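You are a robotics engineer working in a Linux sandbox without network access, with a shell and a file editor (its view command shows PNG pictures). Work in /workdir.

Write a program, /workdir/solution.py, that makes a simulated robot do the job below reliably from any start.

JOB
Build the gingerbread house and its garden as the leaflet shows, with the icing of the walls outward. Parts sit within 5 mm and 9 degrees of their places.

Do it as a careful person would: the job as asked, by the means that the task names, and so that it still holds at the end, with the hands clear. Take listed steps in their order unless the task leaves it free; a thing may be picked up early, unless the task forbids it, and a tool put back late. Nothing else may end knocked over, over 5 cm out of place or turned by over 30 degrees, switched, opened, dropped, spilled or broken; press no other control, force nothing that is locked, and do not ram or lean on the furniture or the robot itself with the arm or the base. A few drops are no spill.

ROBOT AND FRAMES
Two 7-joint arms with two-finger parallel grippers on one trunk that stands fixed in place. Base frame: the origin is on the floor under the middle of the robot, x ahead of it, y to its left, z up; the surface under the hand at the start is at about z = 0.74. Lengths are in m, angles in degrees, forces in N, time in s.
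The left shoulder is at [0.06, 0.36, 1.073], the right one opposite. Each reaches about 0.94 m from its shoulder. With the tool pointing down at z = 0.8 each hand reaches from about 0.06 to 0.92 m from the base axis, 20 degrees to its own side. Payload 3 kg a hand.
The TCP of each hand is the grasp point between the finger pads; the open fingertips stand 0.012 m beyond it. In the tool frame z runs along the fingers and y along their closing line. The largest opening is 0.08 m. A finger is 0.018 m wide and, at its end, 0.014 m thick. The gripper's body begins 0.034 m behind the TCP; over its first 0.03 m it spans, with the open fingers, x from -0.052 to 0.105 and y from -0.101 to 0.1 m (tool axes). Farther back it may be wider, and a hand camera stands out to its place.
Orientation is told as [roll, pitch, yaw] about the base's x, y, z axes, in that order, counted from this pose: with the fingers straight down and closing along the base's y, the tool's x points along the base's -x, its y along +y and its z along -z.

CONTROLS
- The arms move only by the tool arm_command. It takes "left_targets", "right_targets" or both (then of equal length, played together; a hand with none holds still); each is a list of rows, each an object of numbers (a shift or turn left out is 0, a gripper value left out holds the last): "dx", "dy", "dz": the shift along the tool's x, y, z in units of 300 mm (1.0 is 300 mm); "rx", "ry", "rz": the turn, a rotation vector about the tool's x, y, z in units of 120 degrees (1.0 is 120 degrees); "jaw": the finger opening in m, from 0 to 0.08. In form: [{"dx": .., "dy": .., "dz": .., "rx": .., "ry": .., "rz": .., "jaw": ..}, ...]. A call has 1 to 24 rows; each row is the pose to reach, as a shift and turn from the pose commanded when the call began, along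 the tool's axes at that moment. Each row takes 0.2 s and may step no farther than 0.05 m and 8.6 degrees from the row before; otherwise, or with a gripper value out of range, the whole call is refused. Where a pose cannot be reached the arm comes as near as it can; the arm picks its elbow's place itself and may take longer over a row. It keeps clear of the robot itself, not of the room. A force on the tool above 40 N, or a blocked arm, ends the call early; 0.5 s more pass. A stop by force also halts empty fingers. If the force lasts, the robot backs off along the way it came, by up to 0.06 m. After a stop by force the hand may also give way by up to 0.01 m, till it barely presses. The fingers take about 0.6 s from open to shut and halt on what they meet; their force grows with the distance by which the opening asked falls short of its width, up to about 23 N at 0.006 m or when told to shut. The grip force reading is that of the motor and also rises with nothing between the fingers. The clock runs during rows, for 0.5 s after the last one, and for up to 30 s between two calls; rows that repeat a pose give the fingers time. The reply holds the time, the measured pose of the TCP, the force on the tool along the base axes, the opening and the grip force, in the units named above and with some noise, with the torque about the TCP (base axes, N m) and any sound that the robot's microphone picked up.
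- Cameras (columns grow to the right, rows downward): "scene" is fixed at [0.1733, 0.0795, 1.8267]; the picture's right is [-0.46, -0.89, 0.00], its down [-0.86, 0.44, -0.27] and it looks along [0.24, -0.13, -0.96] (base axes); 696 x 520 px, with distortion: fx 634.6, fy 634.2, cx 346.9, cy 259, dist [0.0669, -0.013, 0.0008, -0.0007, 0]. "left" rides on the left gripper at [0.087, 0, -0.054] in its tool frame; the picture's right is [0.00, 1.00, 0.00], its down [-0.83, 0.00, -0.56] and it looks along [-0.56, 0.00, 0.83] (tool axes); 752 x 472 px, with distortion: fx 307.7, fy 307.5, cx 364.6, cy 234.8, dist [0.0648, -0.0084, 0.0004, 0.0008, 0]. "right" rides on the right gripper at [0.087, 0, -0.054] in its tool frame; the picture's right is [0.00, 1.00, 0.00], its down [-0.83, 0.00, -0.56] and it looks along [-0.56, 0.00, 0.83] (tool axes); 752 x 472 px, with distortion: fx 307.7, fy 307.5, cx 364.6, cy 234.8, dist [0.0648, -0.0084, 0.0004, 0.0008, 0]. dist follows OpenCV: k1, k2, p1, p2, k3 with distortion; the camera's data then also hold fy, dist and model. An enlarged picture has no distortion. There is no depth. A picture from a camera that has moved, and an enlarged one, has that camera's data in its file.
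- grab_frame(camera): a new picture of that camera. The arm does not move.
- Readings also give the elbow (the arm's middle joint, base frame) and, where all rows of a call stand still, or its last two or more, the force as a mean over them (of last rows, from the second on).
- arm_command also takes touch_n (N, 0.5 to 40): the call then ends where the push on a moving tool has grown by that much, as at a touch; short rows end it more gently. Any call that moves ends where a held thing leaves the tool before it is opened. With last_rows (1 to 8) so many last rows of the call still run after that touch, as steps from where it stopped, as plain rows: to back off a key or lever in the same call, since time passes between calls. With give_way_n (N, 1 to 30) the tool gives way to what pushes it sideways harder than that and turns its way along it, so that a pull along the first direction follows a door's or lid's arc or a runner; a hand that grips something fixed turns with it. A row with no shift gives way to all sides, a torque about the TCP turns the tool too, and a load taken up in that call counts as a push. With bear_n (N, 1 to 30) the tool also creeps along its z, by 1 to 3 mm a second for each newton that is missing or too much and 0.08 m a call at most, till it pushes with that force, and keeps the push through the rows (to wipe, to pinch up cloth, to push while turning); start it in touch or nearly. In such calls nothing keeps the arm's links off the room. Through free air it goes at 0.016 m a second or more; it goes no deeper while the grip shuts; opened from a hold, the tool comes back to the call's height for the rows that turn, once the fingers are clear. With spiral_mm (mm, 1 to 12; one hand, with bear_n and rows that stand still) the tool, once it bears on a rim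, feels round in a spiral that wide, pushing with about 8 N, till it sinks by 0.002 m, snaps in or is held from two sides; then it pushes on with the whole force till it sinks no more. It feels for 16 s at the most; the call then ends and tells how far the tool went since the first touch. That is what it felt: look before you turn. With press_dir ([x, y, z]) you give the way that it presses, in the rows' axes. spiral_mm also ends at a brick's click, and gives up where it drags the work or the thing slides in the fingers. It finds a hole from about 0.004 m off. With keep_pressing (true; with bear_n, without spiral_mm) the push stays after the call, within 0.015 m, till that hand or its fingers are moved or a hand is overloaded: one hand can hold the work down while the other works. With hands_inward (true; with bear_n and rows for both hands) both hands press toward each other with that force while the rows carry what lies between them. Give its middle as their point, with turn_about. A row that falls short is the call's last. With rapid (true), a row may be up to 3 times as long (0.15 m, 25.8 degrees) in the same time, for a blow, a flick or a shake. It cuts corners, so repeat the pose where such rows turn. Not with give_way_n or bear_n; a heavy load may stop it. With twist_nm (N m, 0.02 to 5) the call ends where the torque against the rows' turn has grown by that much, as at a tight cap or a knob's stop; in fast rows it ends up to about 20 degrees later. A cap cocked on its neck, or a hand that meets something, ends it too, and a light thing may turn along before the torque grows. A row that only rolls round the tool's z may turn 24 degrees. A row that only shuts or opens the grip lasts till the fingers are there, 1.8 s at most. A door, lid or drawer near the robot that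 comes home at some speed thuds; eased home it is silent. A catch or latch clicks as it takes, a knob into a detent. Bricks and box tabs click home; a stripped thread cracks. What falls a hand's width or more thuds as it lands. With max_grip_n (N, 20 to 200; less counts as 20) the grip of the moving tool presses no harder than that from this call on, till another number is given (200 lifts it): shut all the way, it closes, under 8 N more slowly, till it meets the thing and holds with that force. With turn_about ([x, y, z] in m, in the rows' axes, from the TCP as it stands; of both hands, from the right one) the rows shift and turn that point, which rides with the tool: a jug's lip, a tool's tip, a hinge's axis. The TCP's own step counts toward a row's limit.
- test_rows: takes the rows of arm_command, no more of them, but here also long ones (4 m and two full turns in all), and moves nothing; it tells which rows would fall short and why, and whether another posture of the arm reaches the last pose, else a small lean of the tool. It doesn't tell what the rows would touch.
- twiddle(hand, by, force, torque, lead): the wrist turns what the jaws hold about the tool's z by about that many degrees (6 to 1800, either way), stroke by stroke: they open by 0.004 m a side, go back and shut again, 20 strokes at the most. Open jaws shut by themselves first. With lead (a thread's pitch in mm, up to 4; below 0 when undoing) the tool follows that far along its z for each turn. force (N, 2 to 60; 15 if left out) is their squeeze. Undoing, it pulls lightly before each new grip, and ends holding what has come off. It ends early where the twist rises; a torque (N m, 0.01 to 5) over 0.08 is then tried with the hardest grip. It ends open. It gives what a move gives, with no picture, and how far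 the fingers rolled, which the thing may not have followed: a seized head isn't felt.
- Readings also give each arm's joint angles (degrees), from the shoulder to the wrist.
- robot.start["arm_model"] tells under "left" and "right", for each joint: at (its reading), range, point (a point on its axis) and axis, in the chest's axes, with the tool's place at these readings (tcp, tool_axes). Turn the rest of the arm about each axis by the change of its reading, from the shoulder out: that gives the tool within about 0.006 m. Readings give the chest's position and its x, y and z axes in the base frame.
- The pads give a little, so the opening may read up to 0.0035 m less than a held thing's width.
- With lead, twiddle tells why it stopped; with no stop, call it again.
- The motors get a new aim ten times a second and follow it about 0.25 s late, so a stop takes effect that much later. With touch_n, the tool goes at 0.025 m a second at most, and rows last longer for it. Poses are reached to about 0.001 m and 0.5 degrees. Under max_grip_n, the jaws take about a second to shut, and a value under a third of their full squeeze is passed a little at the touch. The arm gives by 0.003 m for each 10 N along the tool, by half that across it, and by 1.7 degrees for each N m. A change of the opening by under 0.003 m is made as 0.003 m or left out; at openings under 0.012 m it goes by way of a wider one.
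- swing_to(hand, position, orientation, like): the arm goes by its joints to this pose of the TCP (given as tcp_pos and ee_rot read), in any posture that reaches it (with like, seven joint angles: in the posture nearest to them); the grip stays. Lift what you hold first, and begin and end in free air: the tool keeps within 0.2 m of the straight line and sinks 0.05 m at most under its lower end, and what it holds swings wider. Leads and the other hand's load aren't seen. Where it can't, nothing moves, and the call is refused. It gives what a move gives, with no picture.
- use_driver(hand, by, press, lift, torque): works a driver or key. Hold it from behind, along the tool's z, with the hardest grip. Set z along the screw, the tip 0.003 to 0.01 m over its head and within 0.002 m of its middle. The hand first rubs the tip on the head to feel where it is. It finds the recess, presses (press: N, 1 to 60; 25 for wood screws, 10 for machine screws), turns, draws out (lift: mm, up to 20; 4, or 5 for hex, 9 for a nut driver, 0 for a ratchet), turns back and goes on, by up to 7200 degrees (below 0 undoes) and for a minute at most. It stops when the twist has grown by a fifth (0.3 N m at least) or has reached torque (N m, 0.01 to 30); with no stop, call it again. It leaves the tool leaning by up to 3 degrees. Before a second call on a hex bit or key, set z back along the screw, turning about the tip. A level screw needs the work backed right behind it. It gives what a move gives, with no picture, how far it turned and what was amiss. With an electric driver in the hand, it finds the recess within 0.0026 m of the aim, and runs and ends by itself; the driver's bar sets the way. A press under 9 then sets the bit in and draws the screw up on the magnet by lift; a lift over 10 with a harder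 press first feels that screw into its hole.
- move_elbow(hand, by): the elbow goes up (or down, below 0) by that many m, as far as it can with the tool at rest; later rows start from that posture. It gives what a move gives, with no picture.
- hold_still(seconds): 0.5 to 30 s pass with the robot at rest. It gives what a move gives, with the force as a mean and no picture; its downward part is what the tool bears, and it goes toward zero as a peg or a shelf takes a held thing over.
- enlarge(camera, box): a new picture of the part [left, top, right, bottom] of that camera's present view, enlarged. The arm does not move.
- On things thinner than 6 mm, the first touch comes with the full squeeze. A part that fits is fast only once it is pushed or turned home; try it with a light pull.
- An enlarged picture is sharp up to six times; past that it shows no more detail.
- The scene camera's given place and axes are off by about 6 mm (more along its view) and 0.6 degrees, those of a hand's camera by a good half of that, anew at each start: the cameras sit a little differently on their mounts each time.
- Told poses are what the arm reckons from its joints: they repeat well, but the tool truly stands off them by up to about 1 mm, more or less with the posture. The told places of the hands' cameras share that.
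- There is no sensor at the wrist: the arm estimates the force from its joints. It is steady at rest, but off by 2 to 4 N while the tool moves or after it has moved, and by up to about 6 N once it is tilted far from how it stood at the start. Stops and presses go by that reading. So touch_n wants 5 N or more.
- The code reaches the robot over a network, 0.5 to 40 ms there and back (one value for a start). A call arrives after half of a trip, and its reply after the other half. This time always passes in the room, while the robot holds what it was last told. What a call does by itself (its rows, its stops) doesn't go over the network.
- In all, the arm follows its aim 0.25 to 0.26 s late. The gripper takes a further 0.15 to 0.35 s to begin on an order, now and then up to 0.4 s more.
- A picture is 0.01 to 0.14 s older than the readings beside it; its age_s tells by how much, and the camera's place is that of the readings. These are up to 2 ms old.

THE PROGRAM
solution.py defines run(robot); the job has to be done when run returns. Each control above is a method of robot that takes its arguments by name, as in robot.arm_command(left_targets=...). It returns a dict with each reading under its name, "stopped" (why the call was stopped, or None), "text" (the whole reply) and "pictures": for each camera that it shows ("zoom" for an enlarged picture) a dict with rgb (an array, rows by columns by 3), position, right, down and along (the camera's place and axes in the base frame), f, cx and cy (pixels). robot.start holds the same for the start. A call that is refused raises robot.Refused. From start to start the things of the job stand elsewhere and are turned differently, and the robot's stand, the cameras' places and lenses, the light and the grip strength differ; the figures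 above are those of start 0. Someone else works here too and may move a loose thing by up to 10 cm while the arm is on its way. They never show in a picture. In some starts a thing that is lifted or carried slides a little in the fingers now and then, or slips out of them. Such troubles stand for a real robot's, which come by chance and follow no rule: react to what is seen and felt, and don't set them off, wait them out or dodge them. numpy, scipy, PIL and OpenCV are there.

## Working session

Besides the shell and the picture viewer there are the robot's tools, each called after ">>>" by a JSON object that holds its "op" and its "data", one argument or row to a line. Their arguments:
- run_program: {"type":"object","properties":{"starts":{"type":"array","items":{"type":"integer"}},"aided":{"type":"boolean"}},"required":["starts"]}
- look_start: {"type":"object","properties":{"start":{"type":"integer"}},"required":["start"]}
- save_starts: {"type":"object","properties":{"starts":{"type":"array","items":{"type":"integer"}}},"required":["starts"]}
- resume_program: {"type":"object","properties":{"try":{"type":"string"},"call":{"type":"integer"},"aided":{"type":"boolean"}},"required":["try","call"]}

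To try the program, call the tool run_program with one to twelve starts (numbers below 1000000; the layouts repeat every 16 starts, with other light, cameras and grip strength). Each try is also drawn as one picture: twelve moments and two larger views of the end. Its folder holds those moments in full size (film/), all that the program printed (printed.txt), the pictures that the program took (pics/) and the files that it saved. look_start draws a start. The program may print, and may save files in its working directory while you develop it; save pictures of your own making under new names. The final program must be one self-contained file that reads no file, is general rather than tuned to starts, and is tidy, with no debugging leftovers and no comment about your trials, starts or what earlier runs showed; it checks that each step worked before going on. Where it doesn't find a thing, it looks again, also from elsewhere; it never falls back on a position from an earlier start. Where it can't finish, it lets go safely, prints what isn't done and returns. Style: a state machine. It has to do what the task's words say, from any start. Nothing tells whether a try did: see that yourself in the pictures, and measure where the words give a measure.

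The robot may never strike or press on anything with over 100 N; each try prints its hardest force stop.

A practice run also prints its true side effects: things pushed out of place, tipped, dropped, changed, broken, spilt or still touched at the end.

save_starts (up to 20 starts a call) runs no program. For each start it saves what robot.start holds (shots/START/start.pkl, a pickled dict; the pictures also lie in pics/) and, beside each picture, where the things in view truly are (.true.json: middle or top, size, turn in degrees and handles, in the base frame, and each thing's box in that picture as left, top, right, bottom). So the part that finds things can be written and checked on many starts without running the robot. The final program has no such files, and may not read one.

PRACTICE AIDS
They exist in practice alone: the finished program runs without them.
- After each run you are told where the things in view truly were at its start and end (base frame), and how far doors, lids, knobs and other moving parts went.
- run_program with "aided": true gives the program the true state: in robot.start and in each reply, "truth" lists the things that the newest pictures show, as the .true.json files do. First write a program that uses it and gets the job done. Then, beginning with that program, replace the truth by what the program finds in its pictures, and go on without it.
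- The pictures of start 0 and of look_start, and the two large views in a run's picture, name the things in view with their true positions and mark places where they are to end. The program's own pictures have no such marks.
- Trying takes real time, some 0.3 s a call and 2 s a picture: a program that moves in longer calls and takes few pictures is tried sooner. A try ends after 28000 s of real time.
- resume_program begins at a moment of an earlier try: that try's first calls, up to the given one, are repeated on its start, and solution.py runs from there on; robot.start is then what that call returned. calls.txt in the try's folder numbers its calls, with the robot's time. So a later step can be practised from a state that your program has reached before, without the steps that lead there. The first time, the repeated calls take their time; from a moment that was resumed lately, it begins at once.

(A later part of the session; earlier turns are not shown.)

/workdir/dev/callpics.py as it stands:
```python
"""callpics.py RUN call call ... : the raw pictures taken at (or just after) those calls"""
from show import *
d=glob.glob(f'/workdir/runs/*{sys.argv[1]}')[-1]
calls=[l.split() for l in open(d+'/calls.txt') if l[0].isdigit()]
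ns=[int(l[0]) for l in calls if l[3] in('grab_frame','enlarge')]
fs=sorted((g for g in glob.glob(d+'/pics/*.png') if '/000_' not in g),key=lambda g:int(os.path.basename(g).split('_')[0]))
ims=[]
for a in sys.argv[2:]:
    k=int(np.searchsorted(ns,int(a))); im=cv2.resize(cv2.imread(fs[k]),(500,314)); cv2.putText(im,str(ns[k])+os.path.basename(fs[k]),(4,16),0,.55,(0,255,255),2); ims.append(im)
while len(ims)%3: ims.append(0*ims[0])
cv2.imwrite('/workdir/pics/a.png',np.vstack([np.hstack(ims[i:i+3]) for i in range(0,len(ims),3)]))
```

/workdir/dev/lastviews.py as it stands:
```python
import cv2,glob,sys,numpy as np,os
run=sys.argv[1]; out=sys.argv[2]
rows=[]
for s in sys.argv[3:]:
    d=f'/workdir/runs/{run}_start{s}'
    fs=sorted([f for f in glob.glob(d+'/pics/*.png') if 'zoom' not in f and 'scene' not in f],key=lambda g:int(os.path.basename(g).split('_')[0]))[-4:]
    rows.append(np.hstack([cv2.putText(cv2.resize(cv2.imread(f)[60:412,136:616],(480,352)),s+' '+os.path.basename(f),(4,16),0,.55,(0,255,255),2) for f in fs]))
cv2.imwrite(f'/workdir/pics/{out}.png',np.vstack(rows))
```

>>> {"op": "run_program", "data": {
  "starts": [186,190,191,192,193,194,195,196,197,198,199]
}}

```text
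start 186: the program ran to its end; ended at 1845 s after 1103 calls; force stops 0; side effects: none; picture: runs/077_start186/film.png
truly, at the start (base frame, m): iced house base middle [0.515, 0.03, 0.75], turned -90.0 degrees; back gable middle [0.605, 0.367, 0.798], turned -90.0 degrees; front gable middle [0.55, 0.283, 0.798], turned -90.0 degrees; side wall middle [0.495, 0.378, 0.781], turned -90.0 degrees; side wall middle [0.495, 0.272, 0.781], turned -90.0 degrees; lower tree half middle [0.44, 0.378, 0.783], turned -90.0 degrees; gingerbread fence middle [0.385, 0.378, 0.767], turned -90.0 degrees; lower tree half middle [0.44, 0.272, 0.783], turned -90.0 degrees; gingerbread fence middle [0.385, 0.272, 0.767], turned -90.0 degrees; upper tree half middle [0.605, 0.255, 0.782], turned -90.0 degrees; roof panel middle [0.567, -0.213, 0.769], turned -90.0 degrees; candy cane middle [0.429, -0.199, 0.782], turned -90.0 degrees; upper tree half middle [0.55, 0.395, 0.782], turned -90.0 degrees; roof panel middle [0.585, -0.322, 0.769], turned -123.0 degrees; candy cane middle [0.429, -0.335, 0.782], turned -90.0 degrees; sugar stick middle [0.477, -0.265, 0.765], turned -90.0 degrees
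truly, at the end (base frame, m): iced house base middle [0.515, 0.03, 0.75], turned -90.0 degrees; back gable middle [0.591, 0.03, 0.8], turned 90.0 degrees; front gable middle [0.498, 0.03, 0.8], turned -90.0 degrees; side wall middle [0.545, -0.012, 0.783], turned 0.0 degrees; gingerbread fence middle [0.425, 0.128, 0.769], turned -90.0 degrees; lower tree half middle [0.558, -0.078, 0.785], turned -90.0 degrees; gingerbread fence middle [0.425, -0.069, 0.769], turned -90.0 degrees; upper tree half middle [0.558, 0.138, 0.798], turned -1.0 degrees; roof panel middle [0.544, 0.067, 0.844], turned -90.0 degrees; candy cane middle [0.463, -0.046, 0.784], turned -90.0 degrees; upper tree half middle [0.558, -0.078, 0.798], turned -180.0 degrees; roof panel middle [0.545, -0.006, 0.844], turned -90.0 degrees; candy cane middle [0.463, 0.106, 0.784], turned 90.0 degrees; sugar stick middle [0.545, 0.03, 0.861], turned 180.0 degrees; red gumdrop middle [0.464, 0.051, 0.764], turned -104.0 degrees; green gumdrop middle [0.426, 0.051, 0.764], turned 138.0 degrees
roof panel, carry: the right hand was held up
upper tree half, seat: the part was held up 12 mm over its place
lollipop, carry: the left arm was stopped: stopped (left hand): the held thing left the tool; the commanded pose is now the measured one
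lollipop, verify: the part does not sit in its place
lollipop, verify: the part does not sit in its place

start 190: the program ran to its end; ended at 1532 s after 936 calls; force stops 0; side effects: none; picture: runs/077_start190/film.png
truly, at the start (base frame, m): iced house base middle [0.478, -0.104, 0.75], turned -88.0 degrees; back gable middle [0.555, 0.217, 0.798], turned -90.0 degrees; front gable middle [0.5, 0.133, 0.798], turned -90.0 degrees; side wall middle [0.445, 0.228, 0.781], turned -90.0 degrees; side wall middle [0.445, 0.122, 0.781], turned -90.0 degrees; lower tree half middle [0.39, 0.228, 0.783], turned -90.0 degrees; gingerbread fence middle [0.335, 0.228, 0.767], turned -90.0 degrees; lower tree half middle [0.39, 0.122, 0.783], turned -90.0 degrees; gingerbread fence middle [0.335, 0.122, 0.767], turned -90.0 degrees; upper tree half middle [0.555, 0.105, 0.782], turned -90.0 degrees; roof panel middle [0.491, -0.369, 0.769], turned -89.0 degrees; candy cane middle [0.353, -0.357, 0.782], turned -89.0 degrees; upper tree half middle [0.5, 0.245, 0.782], turned -90.0 degrees; roof panel middle [0.577, -0.481, 0.767], turned -97.0 degrees; candy cane middle [0.355, -0.493, 0.782], turned -89.0 degrees; sugar stick middle [0.402, -0.423, 0.765], turned -89.0 degrees
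truly, at the end (base frame, m): iced house base middle [0.478, -0.104, 0.75], turned -88.0 degrees; back gable middle [0.554, -0.102, 0.8], turned 92.0 degrees; front gable middle [0.461, -0.104, 0.8], turned -88.0 degrees; side wall middle [0.508, -0.145, 0.783], turned 2.0 degrees; lower tree half middle [0.518, 0.004, 0.785], turned -88.0 degrees; gingerbread fence middle [0.384, -0.009, 0.769], turned -88.0 degrees; lower tree half middle [0.524, -0.211, 0.785], turned -88.0 degrees; gingerbread fence middle [0.391, -0.205, 0.769], turned -88.0 degrees; upper tree half middle [0.524, -0.212, 0.798], turned -178.0 degrees; roof panel middle [0.509, -0.14, 0.844], turned -88.0 degrees; candy cane middle [0.428, -0.182, 0.784], turned -89.0 degrees; upper tree half middle [0.518, 0.005, 0.798], turned -178.0 degrees; roof panel middle [0.507, -0.067, 0.844], turned -88.0 degrees; candy cane middle [0.424, -0.03, 0.784], turned 91.0 degrees; sugar stick middle [0.507, -0.103, 0.861], turned 2.0 degrees; red gumdrop middle [0.389, -0.128, 0.764], turned -163.0 degrees
lollipop, seat: the part was held up 13 mm over its place
fence, seat: the part was held up 4 mm over its place

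start 191: the program ran to its end; ended at 1472 s after 894 calls; force stops 0; side effects: none; picture: runs/077_start191/film.png
truly, at the start (base frame, m): iced house base middle [0.533, 0.035, 0.75], turned -95.0 degrees; back gable middle [0.599, 0.363, 0.798], turned -92.0 degrees; front gable middle [0.541, 0.281, 0.798], turned -92.0 degrees; side wall middle [0.489, 0.377, 0.781], turned -92.0 degrees; side wall middle [0.486, 0.271, 0.781], turned -92.0 degrees; lower tree half middle [0.434, 0.379, 0.783], turned -92.0 degrees; gingerbread fence middle [0.379, 0.381, 0.767], turned -92.0 degrees; lower tree half middle [0.431, 0.273, 0.783], turned -92.0 degrees; gingerbread fence middle [0.376, 0.275, 0.767], turned -92.0 degrees; upper tree half middle [0.596, 0.251, 0.782], turned -92.0 degrees; roof panel middle [0.571, -0.234, 0.769], turned -95.0 degrees; candy cane middle [0.434, -0.207, 0.782], turned -95.0 degrees; upper tree half middle [0.545, 0.393, 0.782], turned -92.0 degrees; roof panel middle [0.561, -0.338, 0.769], turned -95.0 degrees; candy cane middle [0.422, -0.343, 0.782], turned -95.0 degrees; sugar stick middle [0.476, -0.278, 0.765], turned -95.0 degrees
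truly, at the end (base frame, m): iced house base middle [0.533, 0.034, 0.75], turned -95.0 degrees; back gable middle [0.608, 0.029, 0.8], turned 86.0 degrees; front gable middle [0.517, 0.036, 0.8], turned -94.0 degrees; side wall middle [0.566, 0.074, 0.783], turned 176.0 degrees; lower tree half middle [0.585, 0.139, 0.785], turned 86.0 degrees; gingerbread fence middle [0.451, 0.139, 0.769], turned -94.0 degrees; lower tree half middle [0.568, -0.076, 0.785], turned -95.0 degrees; gingerbread fence middle [0.435, -0.055, 0.769], turned -95.0 degrees; upper tree half middle [0.567, -0.076, 0.798], turned 175.0 degrees; roof panel middle [0.566, 0.069, 0.844], turned -94.0 degrees; candy cane middle [0.475, -0.037, 0.784], turned -95.0 degrees; upper tree half middle [0.585, 0.139, 0.798], turned -4.0 degrees; roof panel middle [0.56, -0.004, 0.844], turned -94.0 degrees; candy cane middle [0.487, 0.114, 0.784], turned 85.0 degrees; sugar stick middle [0.563, 0.032, 0.861], turned -4.0 degrees; red gumdrop middle [0.442, 0.021, 0.764], turned 140.0 degrees
lollipop: no longer in its place
lollipop: no longer in its place

start 192: the program ran to its end; ended at 1276 s after 775 calls; force stops 0; side effects: none; picture: runs/077_start192/film.png
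truly, at the start (base frame, m): iced house base middle [0.47, -0.006, 0.75], turned -88.0 degrees; back gable middle [0.596, 0.32, 0.798], turned -91.0 degrees; front gable middle [0.54, 0.236, 0.798], turned -91.0 degrees; side wall middle [0.486, 0.332, 0.781], turned -91.0 degrees; side wall middle [0.485, 0.226, 0.781], turned -91.0 degrees; lower tree half middle [0.431, 0.332, 0.783], turned -91.0 degrees; gingerbread fence middle [0.376, 0.333, 0.767], turned -91.0 degrees; lower tree half middle [0.43, 0.226, 0.783], turned -91.0 degrees; gingerbread fence middle [0.375, 0.227, 0.767], turned -91.0 degrees; upper tree half middle [0.595, 0.208, 0.782], turned -91.0 degrees; roof panel middle [0.567, -0.263, 0.769], turned -90.0 degrees; candy cane middle [0.429, -0.249, 0.782], turned -90.0 degrees; upper tree half middle [0.541, 0.348, 0.782], turned -91.0 degrees; roof panel middle [0.599, -0.389, 0.769], turned 169.0 degrees; candy cane middle [0.429, -0.385, 0.782], turned -90.0 degrees; sugar stick middle [0.47, -0.175, 0.747], turned 4.0 degrees
truly, at the end (base frame, m): iced house base middle [0.47, -0.006, 0.75], turned -88.0 degrees; back gable middle [0.546, -0.002, 0.8], turned 92.0 degrees; front gable middle [0.455, -0.006, 0.8], turned -87.0 degrees; side wall middle [0.502, -0.047, 0.783], turned 2.0 degrees; lower tree half middle [0.51, 0.104, 0.785], turned 93.0 degrees; gingerbread fence middle [0.377, 0.088, 0.769], turned -88.0 degrees; lower tree half middle [0.519, -0.112, 0.785], turned -88.0 degrees; gingerbread fence middle [0.385, -0.108, 0.769], turned -88.0 degrees; upper tree half middle [0.51, 0.104, 0.798], turned 3.0 degrees; roof panel middle [0.502, -0.041, 0.844], turned -87.0 degrees; candy cane middle [0.421, -0.084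, 0.784], turned -88.0 degrees; upper tree half middle [0.518, -0.112, 0.798], turned -178.0 degrees; roof panel middle [0.498, 0.032, 0.844], turned -87.0 degrees; candy cane middle [0.415, 0.068, 0.784], turned 92.0 degrees; sugar stick middle [0.502, -0.004, 0.861], turned 3.0 degrees; red gumdrop middle [0.417, 0.012, 0.764], turned -2.0 degrees

start 193: the program ran to its end; ended at 1663 s after 1033 calls; force stops 0; side effects: none; picture: runs/077_start193/film.png
truly, at the start (base frame, m): iced house base middle [0.439, 0.036, 0.75], turned -96.0 degrees; back gable middle [0.555, 0.367, 0.798], turned -90.0 degrees; front gable middle [0.5, 0.283, 0.798], turned -90.0 degrees; side wall middle [0.445, 0.378, 0.781], turned -90.0 degrees; side wall middle [0.445, 0.272, 0.781], turned -90.0 degrees; lower tree half middle [0.39, 0.378, 0.783], turned -90.0 degrees; gingerbread fence middle [0.335, 0.378, 0.767], turned -90.0 degrees; lower tree half middle [0.39, 0.272, 0.783], turned -90.0 degrees; gingerbread fence middle [0.335, 0.272, 0.767], turned -90.0 degrees; upper tree half middle [0.555, 0.255, 0.782], turned -90.0 degrees; roof panel middle [0.52, -0.216, 0.769], turned -110.0 degrees; candy cane middle [0.37, -0.204, 0.782], turned -92.0 degrees; upper tree half middle [0.5, 0.395, 0.782], turned -90.0 degrees; roof panel middle [0.505, -0.327, 0.769], turned -92.0 degrees; candy cane middle [0.367, -0.34, 0.782], turned -91.0 degrees; sugar stick middle [0.417, -0.272, 0.765], turned -92.0 degrees
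truly, at the end (base frame, m): iced house base middle [0.439, 0.036, 0.75], turned -96.0 degrees; back gable middle [0.515, 0.028, 0.8], turned 84.0 degrees; front gable middle [0.423, 0.038, 0.8], turned -96.0 degrees; side wall middle [0.473, 0.074, 0.783], turned 174.0 degrees; side wall middle [0.464, -0.009, 0.783], turned -6.0 degrees; lower tree half middle [0.494, 0.138, 0.785], turned -96.0 degrees; gingerbread fence middle [0.36, 0.143, 0.769], turned -96.0 degrees; lower tree half middle [0.472, -0.076, 0.785], turned -96.0 degrees; gingerbread fence middle [0.339, -0.052, 0.769], turned -96.0 degrees; upper tree half middle [0.494, 0.139, 0.798], turned -6.0 degrees; roof panel middle [0.473, 0.07, 0.844], turned -96.0 degrees; candy cane middle [0.394, 0.117, 0.784], turned 91.0 degrees; upper tree half middle [0.471, -0.075, 0.798], turned 174.0 degrees; roof panel middle [0.464, -0.003, 0.844], turned -96.0 degrees; candy cane middle [0.379, -0.034, 0.784], turned -98.0 degrees; sugar stick middle [0.47, 0.033, 0.861], turned -6.0 degrees
red gumdrop, carry: the right arm was stopped: stopped (right hand): the held thing left the tool; the commanded pose is now the measured one
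lollipop: no longer in its place
lollipop, verify: the base was not seen in its place
lollipop: no longer in its place
lollipop, straighten: the left hand was held up
lollipop, verify: the part does not sit in its place

start 194: the program ran to its end; ended at 1057 s after 617 calls; force stops 0; side effects: none; picture: runs/077_start194/film.png
truly, at the start (base frame, m): iced house base middle [0.565, -0.07, 0.75], turned -90.0 degrees; back gable middle [0.667, 0.257, 0.798], turned -92.0 degrees; front gable middle [0.609, 0.175, 0.798], turned -92.0 degrees; side wall middle [0.557, 0.271, 0.781], turned -92.0 degrees; side wall middle [0.554, 0.166, 0.781], turned -92.0 degrees; lower tree half middle [0.502, 0.273, 0.783], turned -92.0 degrees; gingerbread fence middle [0.447, 0.275, 0.767], turned -92.0 degrees; lower tree half middle [0.499, 0.167, 0.783], turned -92.0 degrees; gingerbread fence middle [0.444, 0.169, 0.767], turned -92.0 degrees; upper tree half middle [0.663, 0.145, 0.782], turned -92.0 degrees; roof panel middle [0.61, -0.32, 0.769], turned -91.0 degrees; candy cane middle [0.472, -0.303, 0.782], turned -91.0 degrees; upper tree half middle [0.612, 0.287, 0.782], turned -92.0 degrees; roof panel middle [0.608, -0.424, 0.769], turned -91.0 degrees; candy cane middle [0.469, -0.439, 0.782], turned -91.0 degrees; sugar stick middle [0.519, -0.37, 0.765], turned -91.0 degrees
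truly, at the end (base frame, m): iced house base middle [0.565, -0.07, 0.75], turned -90.0 degrees; back gable middle [0.646, -0.07, 0.8], turned 90.0 degrees; front gable middle [0.549, -0.07, 0.8], turned -90.0 degrees; side wall middle [0.518, -0.371, 0.776], turned -91.0 degrees; side wall middle [0.553, 0.166, 0.781], turned -91.0 degrees; lower tree half middle [0.502, 0.273, 0.783], turned -92.0 degrees; gingerbread fence middle [0.447, 0.275, 0.767], turned -92.0 degrees; lower tree half middle [0.499, 0.167, 0.783], turned -92.0 degrees; gingerbread fence middle [0.444, 0.169, 0.767], turned -92.0 degrees; upper tree half middle [0.663, 0.145, 0.782], turned -92.0 degrees; roof panel middle [0.613, -0.326, 0.769], turned -91.0 degrees; candy cane middle [0.472, -0.303, 0.782], turned -91.0 degrees; upper tree half middle [0.612, 0.287, 0.782], turned -92.0 degrees; roof panel middle [0.608, -0.424, 0.769], turned -91.0 degrees; candy cane middle [0.469, -0.439, 0.782], turned -91.0 degrees; sugar stick middle [0.519, -0.37, 0.765], turned -91.0 degrees
front gable, seat: the part was held up 14 mm over its place
side wall, carry: the left arm was stopped: stopped (left hand): the held thing left the tool; the commanded pose is now the measured one
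side wall, seat: the part was held up 8 mm over its place
side wall, seat: the part was held up 8 mm over its place
side wall, seat: the part was held up 7 mm over its place
side wall, seat: the part was held up 8 mm over its place
side wall, seat: the part was held up 8 mm over its place
side wall, seat: the part was held up 9 mm over its place
side wall, seat: the part was held up 10 mm over its place
side wall, seat: the part was held up 9 mm over its place
side wall, seat: the part was held up 12 mm over its place
side wall, seat: the part was held up 8 mm over its place
side wall, seat: the part was held up 8 mm over its place
Not done: side wall
Not done: side wall
Not done: roof panel
Not done: roof panel
Not done: sugar stick
Not done: lower tree half
Not done: lower tree half
Not done: upper tree half
Not done: upper tree half
Not done: lollipop
Not done: candy cane
Not done: candy cane
Not done: red gumdrop
Not done: green gumdrop
Not done: green gumdrop
Not done: red gumdrop
Not done: fence
Not done: fence

start 195: the program ran to its end; ended at 1482 s after 886 calls; force stops 0; side effects: none; picture: runs/077_start195/film.png
truly, at the start (base frame, m): iced house base middle [0.483, -0.002, 0.75], turned -90.0 degrees; back gable middle [0.555, 0.317, 0.798], turned -90.0 degrees; front gable middle [0.5, 0.233, 0.798], turned -90.0 degrees; side wall middle [0.445, 0.328, 0.781], turned -90.0 degrees; side wall middle [0.445, 0.222, 0.781], turned -90.0 degrees; lower tree half middle [0.39, 0.328, 0.783], turned -90.0 degrees; gingerbread fence middle [0.335, 0.328, 0.767], turned -90.0 degrees; lower tree half middle [0.39, 0.222, 0.783], turned -90.0 degrees; gingerbread fence middle [0.335, 0.222, 0.767], turned -90.0 degrees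; upper tree half middle [0.555, 0.205, 0.782], turned -90.0 degrees; roof panel middle [0.529, -0.273, 0.769], turned -92.0 degrees; candy cane middle [0.392, -0.255, 0.782], turned -92.0 degrees; upper tree half middle [0.5, 0.345, 0.782], turned -90.0 degrees; roof panel middle [0.565, -0.396, 0.769], turned -95.0 degrees; candy cane middle [0.388, -0.391, 0.782], turned -91.0 degrees; sugar stick middle [0.438, -0.322, 0.765], turned -92.0 degrees
truly, at the end (base frame, m): iced house base middle [0.483, -0.003, 0.75], turned -90.0 degrees; back gable middle [0.559, -0.002, 0.8], turned 90.0 degrees; front gable middle [0.467, -0.002, 0.8], turned -90.0 degrees; side wall middle [0.513, -0.044, 0.783], turned 0.0 degrees; lower tree half middle [0.525, 0.106, 0.785], turned 90.0 degrees; gingerbread fence middle [0.391, 0.095, 0.769], turned -90.0 degrees; lower tree half middle [0.528, -0.11, 0.785], turned -90.0 degrees; gingerbread fence middle [0.394, -0.101, 0.769], turned -90.0 degrees; upper tree half middle [0.528, -0.11, 0.798], turned -180.0 degrees; roof panel middle [0.513, -0.039, 0.844], turned -90.0 degrees; candy cane middle [0.431, -0.079, 0.784], turned -92.0 degrees; upper tree half middle [0.524, 0.107, 0.798], turned -180.0 degrees; roof panel middle [0.512, 0.035, 0.844], turned -90.0 degrees; candy cane middle [0.43, 0.073, 0.784], turned 91.0 degrees; sugar stick middle [0.513, -0.002, 0.861], turned 0.0 degrees; red gumdrop middle [0.394, -0.024, 0.764], turned -178.0 degrees
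lollipop: no longer in its place
lollipop, straighten: the base was not seen in its place
lollipop, seat: the part was held up 14 mm over its place

start 196: the program ran to its end; ended at 1324 s after 832 calls; force stops 0; side effects: none; picture: runs/077_start196/film.png
truly, at the start (base frame, m): iced house base middle [0.487, 0.037, 0.75], turned -94.0 degrees; back gable middle [0.555, 0.367, 0.798], turned -90.0 degrees; front gable middle [0.5, 0.283, 0.798], turned -90.0 degrees; side wall middle [0.445, 0.378, 0.781], turned -90.0 degrees; side wall middle [0.445, 0.272, 0.781], turned -90.0 degrees; lower tree half middle [0.39, 0.378, 0.783], turned -90.0 degrees; gingerbread fence middle [0.335, 0.378, 0.767], turned -90.0 degrees; lower tree half middle [0.39, 0.272, 0.783], turned -90.0 degrees; gingerbread fence middle [0.335, 0.272, 0.767], turned -90.0 degrees; upper tree half middle [0.555, 0.255, 0.782], turned -90.0 degrees; roof panel middle [0.517, -0.213, 0.769], turned -90.0 degrees; candy cane middle [0.379, -0.198, 0.782], turned -90.0 degrees; upper tree half middle [0.5, 0.395, 0.782], turned -90.0 degrees; roof panel middle [0.581, -0.334, 0.769], turned 12.0 degrees; candy cane middle [0.379, -0.334, 0.782], turned -90.0 degrees; sugar stick middle [0.427, -0.265, 0.765], turned -90.0 degrees
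truly, at the end (base frame, m): iced house base middle [0.487, 0.037, 0.75], turned -94.0 degrees; back gable middle [0.563, 0.031, 0.8], turned 85.0 degrees; front gable middle [0.471, 0.039, 0.8], turned -94.0 degrees; side wall middle [0.514, -0.007, 0.783], turned -5.0 degrees; gingerbread fence middle [0.404, 0.142, 0.769], turned -94.0 degrees; lower tree half middle [0.522, -0.074, 0.785], turned -94.0 degrees; gingerbread fence middle [0.39, -0.054, 0.769], turned -94.0 degrees; upper tree half middle [0.521, -0.074, 0.798], turned 176.0 degrees; roof panel middle [0.514, -0.002, 0.844], turned -95.0 degrees; candy cane middle [0.43, -0.035, 0.784], turned -94.0 degrees; upper tree half middle [0.538, 0.142, 0.798], turned -4.0 degrees; roof panel middle [0.52, 0.071, 0.844], turned 85.0 degrees; candy cane middle [0.441, 0.116, 0.784], turned 85.0 degrees; sugar stick middle [0.517, 0.035, 0.861], turned 175.0 degrees; red gumdrop middle [0.397, 0.023, 0.764], turned -105.0 degrees; green gumdrop middle [0.4, 0.065, 0.764], turned -106.0 degrees
lollipop, verify: the part does not sit in its place
lollipop, verify: the part does not sit in its place

start 197: the program ran to its end; ended at 1653 s after 1029 calls; force stops 0; side effects: none; picture: runs/077_start197/film.png
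truly, at the start (base frame, m): iced house base middle [0.42, 0.025, 0.75], turned 178.0 degrees; back gable middle [0.552, 0.348, 0.798], turned -97.0 degrees; front gable middle [0.487, 0.272, 0.798], turned -97.0 degrees; side wall middle [0.445, 0.373, 0.781], turned -97.0 degrees; side wall middle [0.431, 0.268, 0.781], turned -97.0 degrees; lower tree half middle [0.39, 0.38, 0.783], turned -97.0 degrees; gingerbread fence middle [0.336, 0.388, 0.767], turned -97.0 degrees; lower tree half middle [0.376, 0.275, 0.783], turned -97.0 degrees; gingerbread fence middle [0.322, 0.282, 0.767], turned -97.0 degrees; upper tree half middle [0.538, 0.237, 0.782], turned -97.0 degrees; roof panel middle [0.535, -0.164, 0.769], turned -85.0 degrees; candy cane middle [0.379, -0.199, 0.782], turned -90.0 degrees; upper tree half middle [0.501, 0.383, 0.782], turned -97.0 degrees; roof panel middle [0.54, -0.317, 0.769], turned 28.0 degrees; candy cane middle [0.379, -0.335, 0.782], turned -90.0 degrees; sugar stick middle [0.316, -0.112, 0.747], turned -31.0 degrees
truly, at the end (base frame, m): iced house base middle [0.42, 0.025, 0.75], turned 178.0 degrees; back gable middle [0.417, -0.051, 0.8], turned -2.0 degrees; front gable middle [0.42, 0.041, 0.8], turned 178.0 degrees; side wall middle [0.461, -0.006, 0.783], turned 88.0 degrees; side wall middle [0.377, -0.003, 0.783], turned -92.0 degrees; lower tree half middle [0.526, -0.023, 0.785], turned -3.0 degrees; gingerbread fence middle [0.521, 0.111, 0.769], turned 178.0 degrees; lower tree half middle [0.311, -0.015, 0.785], turned -2.0 degrees; gingerbread fence middle [0.326, 0.119, 0.769], turned 178.0 degrees; upper tree half middle [0.31, -0.015, 0.798], turned -92.0 degrees; roof panel middle [0.455, -0.006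, 0.844], turned 178.0 degrees; candy cane middle [0.497, 0.074, 0.784], turned -3.0 degrees; upper tree half middle [0.526, -0.022, 0.798], turned -92.0 degrees; roof panel middle [0.382, -0.003, 0.844], turned 178.0 degrees; candy cane middle [0.346, 0.08, 0.784], turned 178.0 degrees; sugar stick middle [0.419, -0.006, 0.861], turned 88.0 degrees
fence, seat: the part was held up 5 mm over its place
candy cane: no longer in its place
lollipop: no longer in its place
candy cane, seat: the part was held up 16 mm over its place
lollipop: no longer in its place

start 198: the program ran to its end; ended at 1304 s after 814 calls; force stops 0; side effects: none; picture: runs/077_start198/film.png
truly, at the start (base frame, m): iced house base middle [0.584, -0.016, 0.75], turned -91.0 degrees; back gable middle [0.654, 0.319, 0.798], turned -88.0 degrees; front gable middle [0.602, 0.233, 0.798], turned -88.0 degrees; side wall middle [0.544, 0.326, 0.781], turned -88.0 degrees; side wall middle [0.548, 0.22, 0.781], turned -88.0 degrees; lower tree half middle [0.489, 0.324, 0.783], turned -88.0 degrees; gingerbread fence middle [0.434, 0.322, 0.767], turned -88.0 degrees; lower tree half middle [0.493, 0.218, 0.783], turned -88.0 degrees; gingerbread fence middle [0.438, 0.216, 0.767], turned -88.0 degrees; upper tree half middle [0.658, 0.207, 0.782], turned -88.0 degrees; roof panel middle [0.616, -0.272, 0.769], turned -89.0 degrees; candy cane middle [0.477, -0.259, 0.782], turned -89.0 degrees; upper tree half middle [0.598, 0.345, 0.782], turned -88.0 degrees; roof panel middle [0.663, -0.387, 0.769], turned 150.0 degrees; candy cane middle [0.479, -0.395, 0.782], turned -89.0 degrees; sugar stick middle [0.526, -0.325, 0.765], turned -89.0 degrees
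truly, at the end (base frame, m): iced house base middle [0.584, -0.016, 0.75], turned -91.0 degrees; back gable middle [0.66, -0.018, 0.8], turned 89.0 degrees; front gable middle [0.568, -0.016, 0.8], turned -91.0 degrees; side wall middle [0.615, 0.024, 0.783], turned 179.0 degrees; side wall middle [0.613, -0.059, 0.783], turned -1.0 degrees; lower tree half middle [0.629, 0.091, 0.785], turned 89.0 degrees; gingerbread fence middle [0.495, 0.084, 0.769], turned -91.0 degrees; lower tree half middle [0.627, -0.126, 0.785], turned -91.0 degrees; gingerbread fence middle [0.492, -0.113, 0.769], turned -91.0 degrees; upper tree half middle [0.626, -0.126, 0.798], turned 179.0 degrees; roof panel middle [0.614, 0.02, 0.844], turned -91.0 degrees; candy cane middle [0.531, -0.091, 0.784], turned -91.0 degrees; upper tree half middle [0.628, 0.091, 0.798], turned -1.0 degrees; roof panel middle [0.613, -0.053, 0.844], turned -91.0 degrees; candy cane middle [0.533, 0.06, 0.784], turned 89.0 degrees; sugar stick middle [0.612, -0.017, 0.861], turned 179.0 degrees
fence, seat: the part was held up 8 mm over its place
lollipop: no longer in its place

start 199: the program ran to its end; ended at 2250 s after 1320 calls; force stops 0; side effects: house fence0 broken; picture: runs/077_start199/film.png
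truly, at the start (base frame, m): iced house base middle [0.471, -0.118, 0.75], turned -89.0 degrees; back gable middle [0.55, 0.205, 0.798], turned -94.0 degrees; front gable middle [0.488, 0.126, 0.798], turned -94.0 degrees; side wall middle [0.441, 0.225, 0.781], turned -94.0 degrees; side wall middle [0.433, 0.119, 0.781], turned -94.0 degrees; lower tree half middle [0.386, 0.229, 0.783], turned -94.0 degrees; gingerbread fence middle [0.331, 0.233, 0.767], turned -94.0 degrees; lower tree half middle [0.378, 0.123, 0.783], turned -94.0 degrees; gingerbread fence middle [0.323, 0.128, 0.767], turned -94.0 degrees; upper tree half middle [0.541, 0.094, 0.782], turned -94.0 degrees; roof panel middle [0.514, -0.376, 0.769], turned -92.0 degrees; candy cane middle [0.376, -0.357, 0.782], turned -92.0 degrees; upper tree half middle [0.497, 0.238, 0.782], turned -94.0 degrees; roof panel middle [0.586, -0.504, 0.768], turned -116.0 degrees; candy cane middle [0.371, -0.493, 0.782], turned -92.0 degrees; sugar stick middle [0.422, -0.425, 0.765], turned -92.0 degrees
truly, at the end (base frame, m): iced house base middle [0.47, -0.118, 0.75], turned -89.0 degrees; back gable middle [0.546, -0.117, 0.8], turned 91.0 degrees; front gable middle [0.454, -0.118, 0.8], turned -89.0 degrees; side wall middle [0.5, -0.076, 0.783], turned -180.0 degrees; side wall middle [0.5, -0.159, 0.783], turned 1.0 degrees; lower tree half middle [0.513, -0.01, 0.785], turned -89.0 degrees; gingerbread fence middle [0.38, -0.02, 0.769], turned -84.0 degrees; lower tree half middle [0.515, -0.225, 0.785], turned -89.0 degrees; gingerbread fence middle [0.381, -0.216, 0.769], turned -89.0 degrees; upper tree half middle [0.514, -0.225, 0.798], turned -179.0 degrees; roof panel middle [0.5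, -0.154, 0.844], turned -89.0 degrees; candy cane middle [0.419, -0.194, 0.784], turned -89.0 degrees; upper tree half middle [0.512, -0.009, 0.798], turned -179.0 degrees; roof panel middle [0.499, -0.081, 0.844], turned -89.0 degrees; candy cane middle [0.418, -0.043, 0.784], turned 90.0 degrees; sugar stick middle [0.501, -0.117, 0.861], turned 1.0 degrees
side wall, align: the left hand was held up
lower tree half, pick: the right hand was held up
fence, align: the part slipped out of the fingers
fence, seat: the part was held up 6 mm over its place
fence, carry: the part cannot be set down with this grip
fence, seat: the base was not seen in its place
fence, carry: the part cannot be set down with this grip
solution.py:1550: UserWarning: Gimbal lock detected. Setting third angle to zero since it is not possible to uniquely determine all angles.
  if not all(self.arm.swing(posture) for posture in self.legs(start, end)):
fence, carry: the left arm was stopped: stopped (left hand): the held thing left the tool; the commanded pose is now the measured one
lollipop: no longer in its place
```

```bash
cd /workdir; for d in runs/077_*; do echo $d $(stat -c %y $d/solution.py | cut -c12-19) $(stat -c %y $d/film.png | cut -c12-19) $(ls -tr $d/pics | head -1 | xargs -I{} stat -c %y $d/pics/{} | cut -c12-19); done; python dev/lastviews.py 077 b 190 191 192 193 195; python dev/lastviews.py 077 c 196 197 198 199 186; cd dev; python callpics.py 077_start194 $(grep "grab_frame\|enlarge" ../runs/077_start194/calls.txt | awk '$1>100{print $1}' | awk 'NR%5==0' | head -18)
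```

```text
runs/077_start186 12:59:03 00:00:00 00:00:00
runs/077_start190 12:59:15 00:00:00 00:00:00
runs/077_start191 12:59:15 00:00:00 00:00:00
runs/077_start192 12:59:27 00:00:00 00:00:00
runs/077_start193 12:59:15 00:00:00 00:00:00
runs/077_start194 12:59:04 00:00:00 00:00:00
runs/077_start195 12:59:03 00:00:00 00:00:00
runs/077_start196 12:59:15 00:00:00 00:00:00
runs/077_start197 12:59:27 00:00:00 00:00:00
runs/077_start198 12:59:27 00:00:00 00:00:00
runs/077_start199 12:59:04 00:00:00 00:00:00
```

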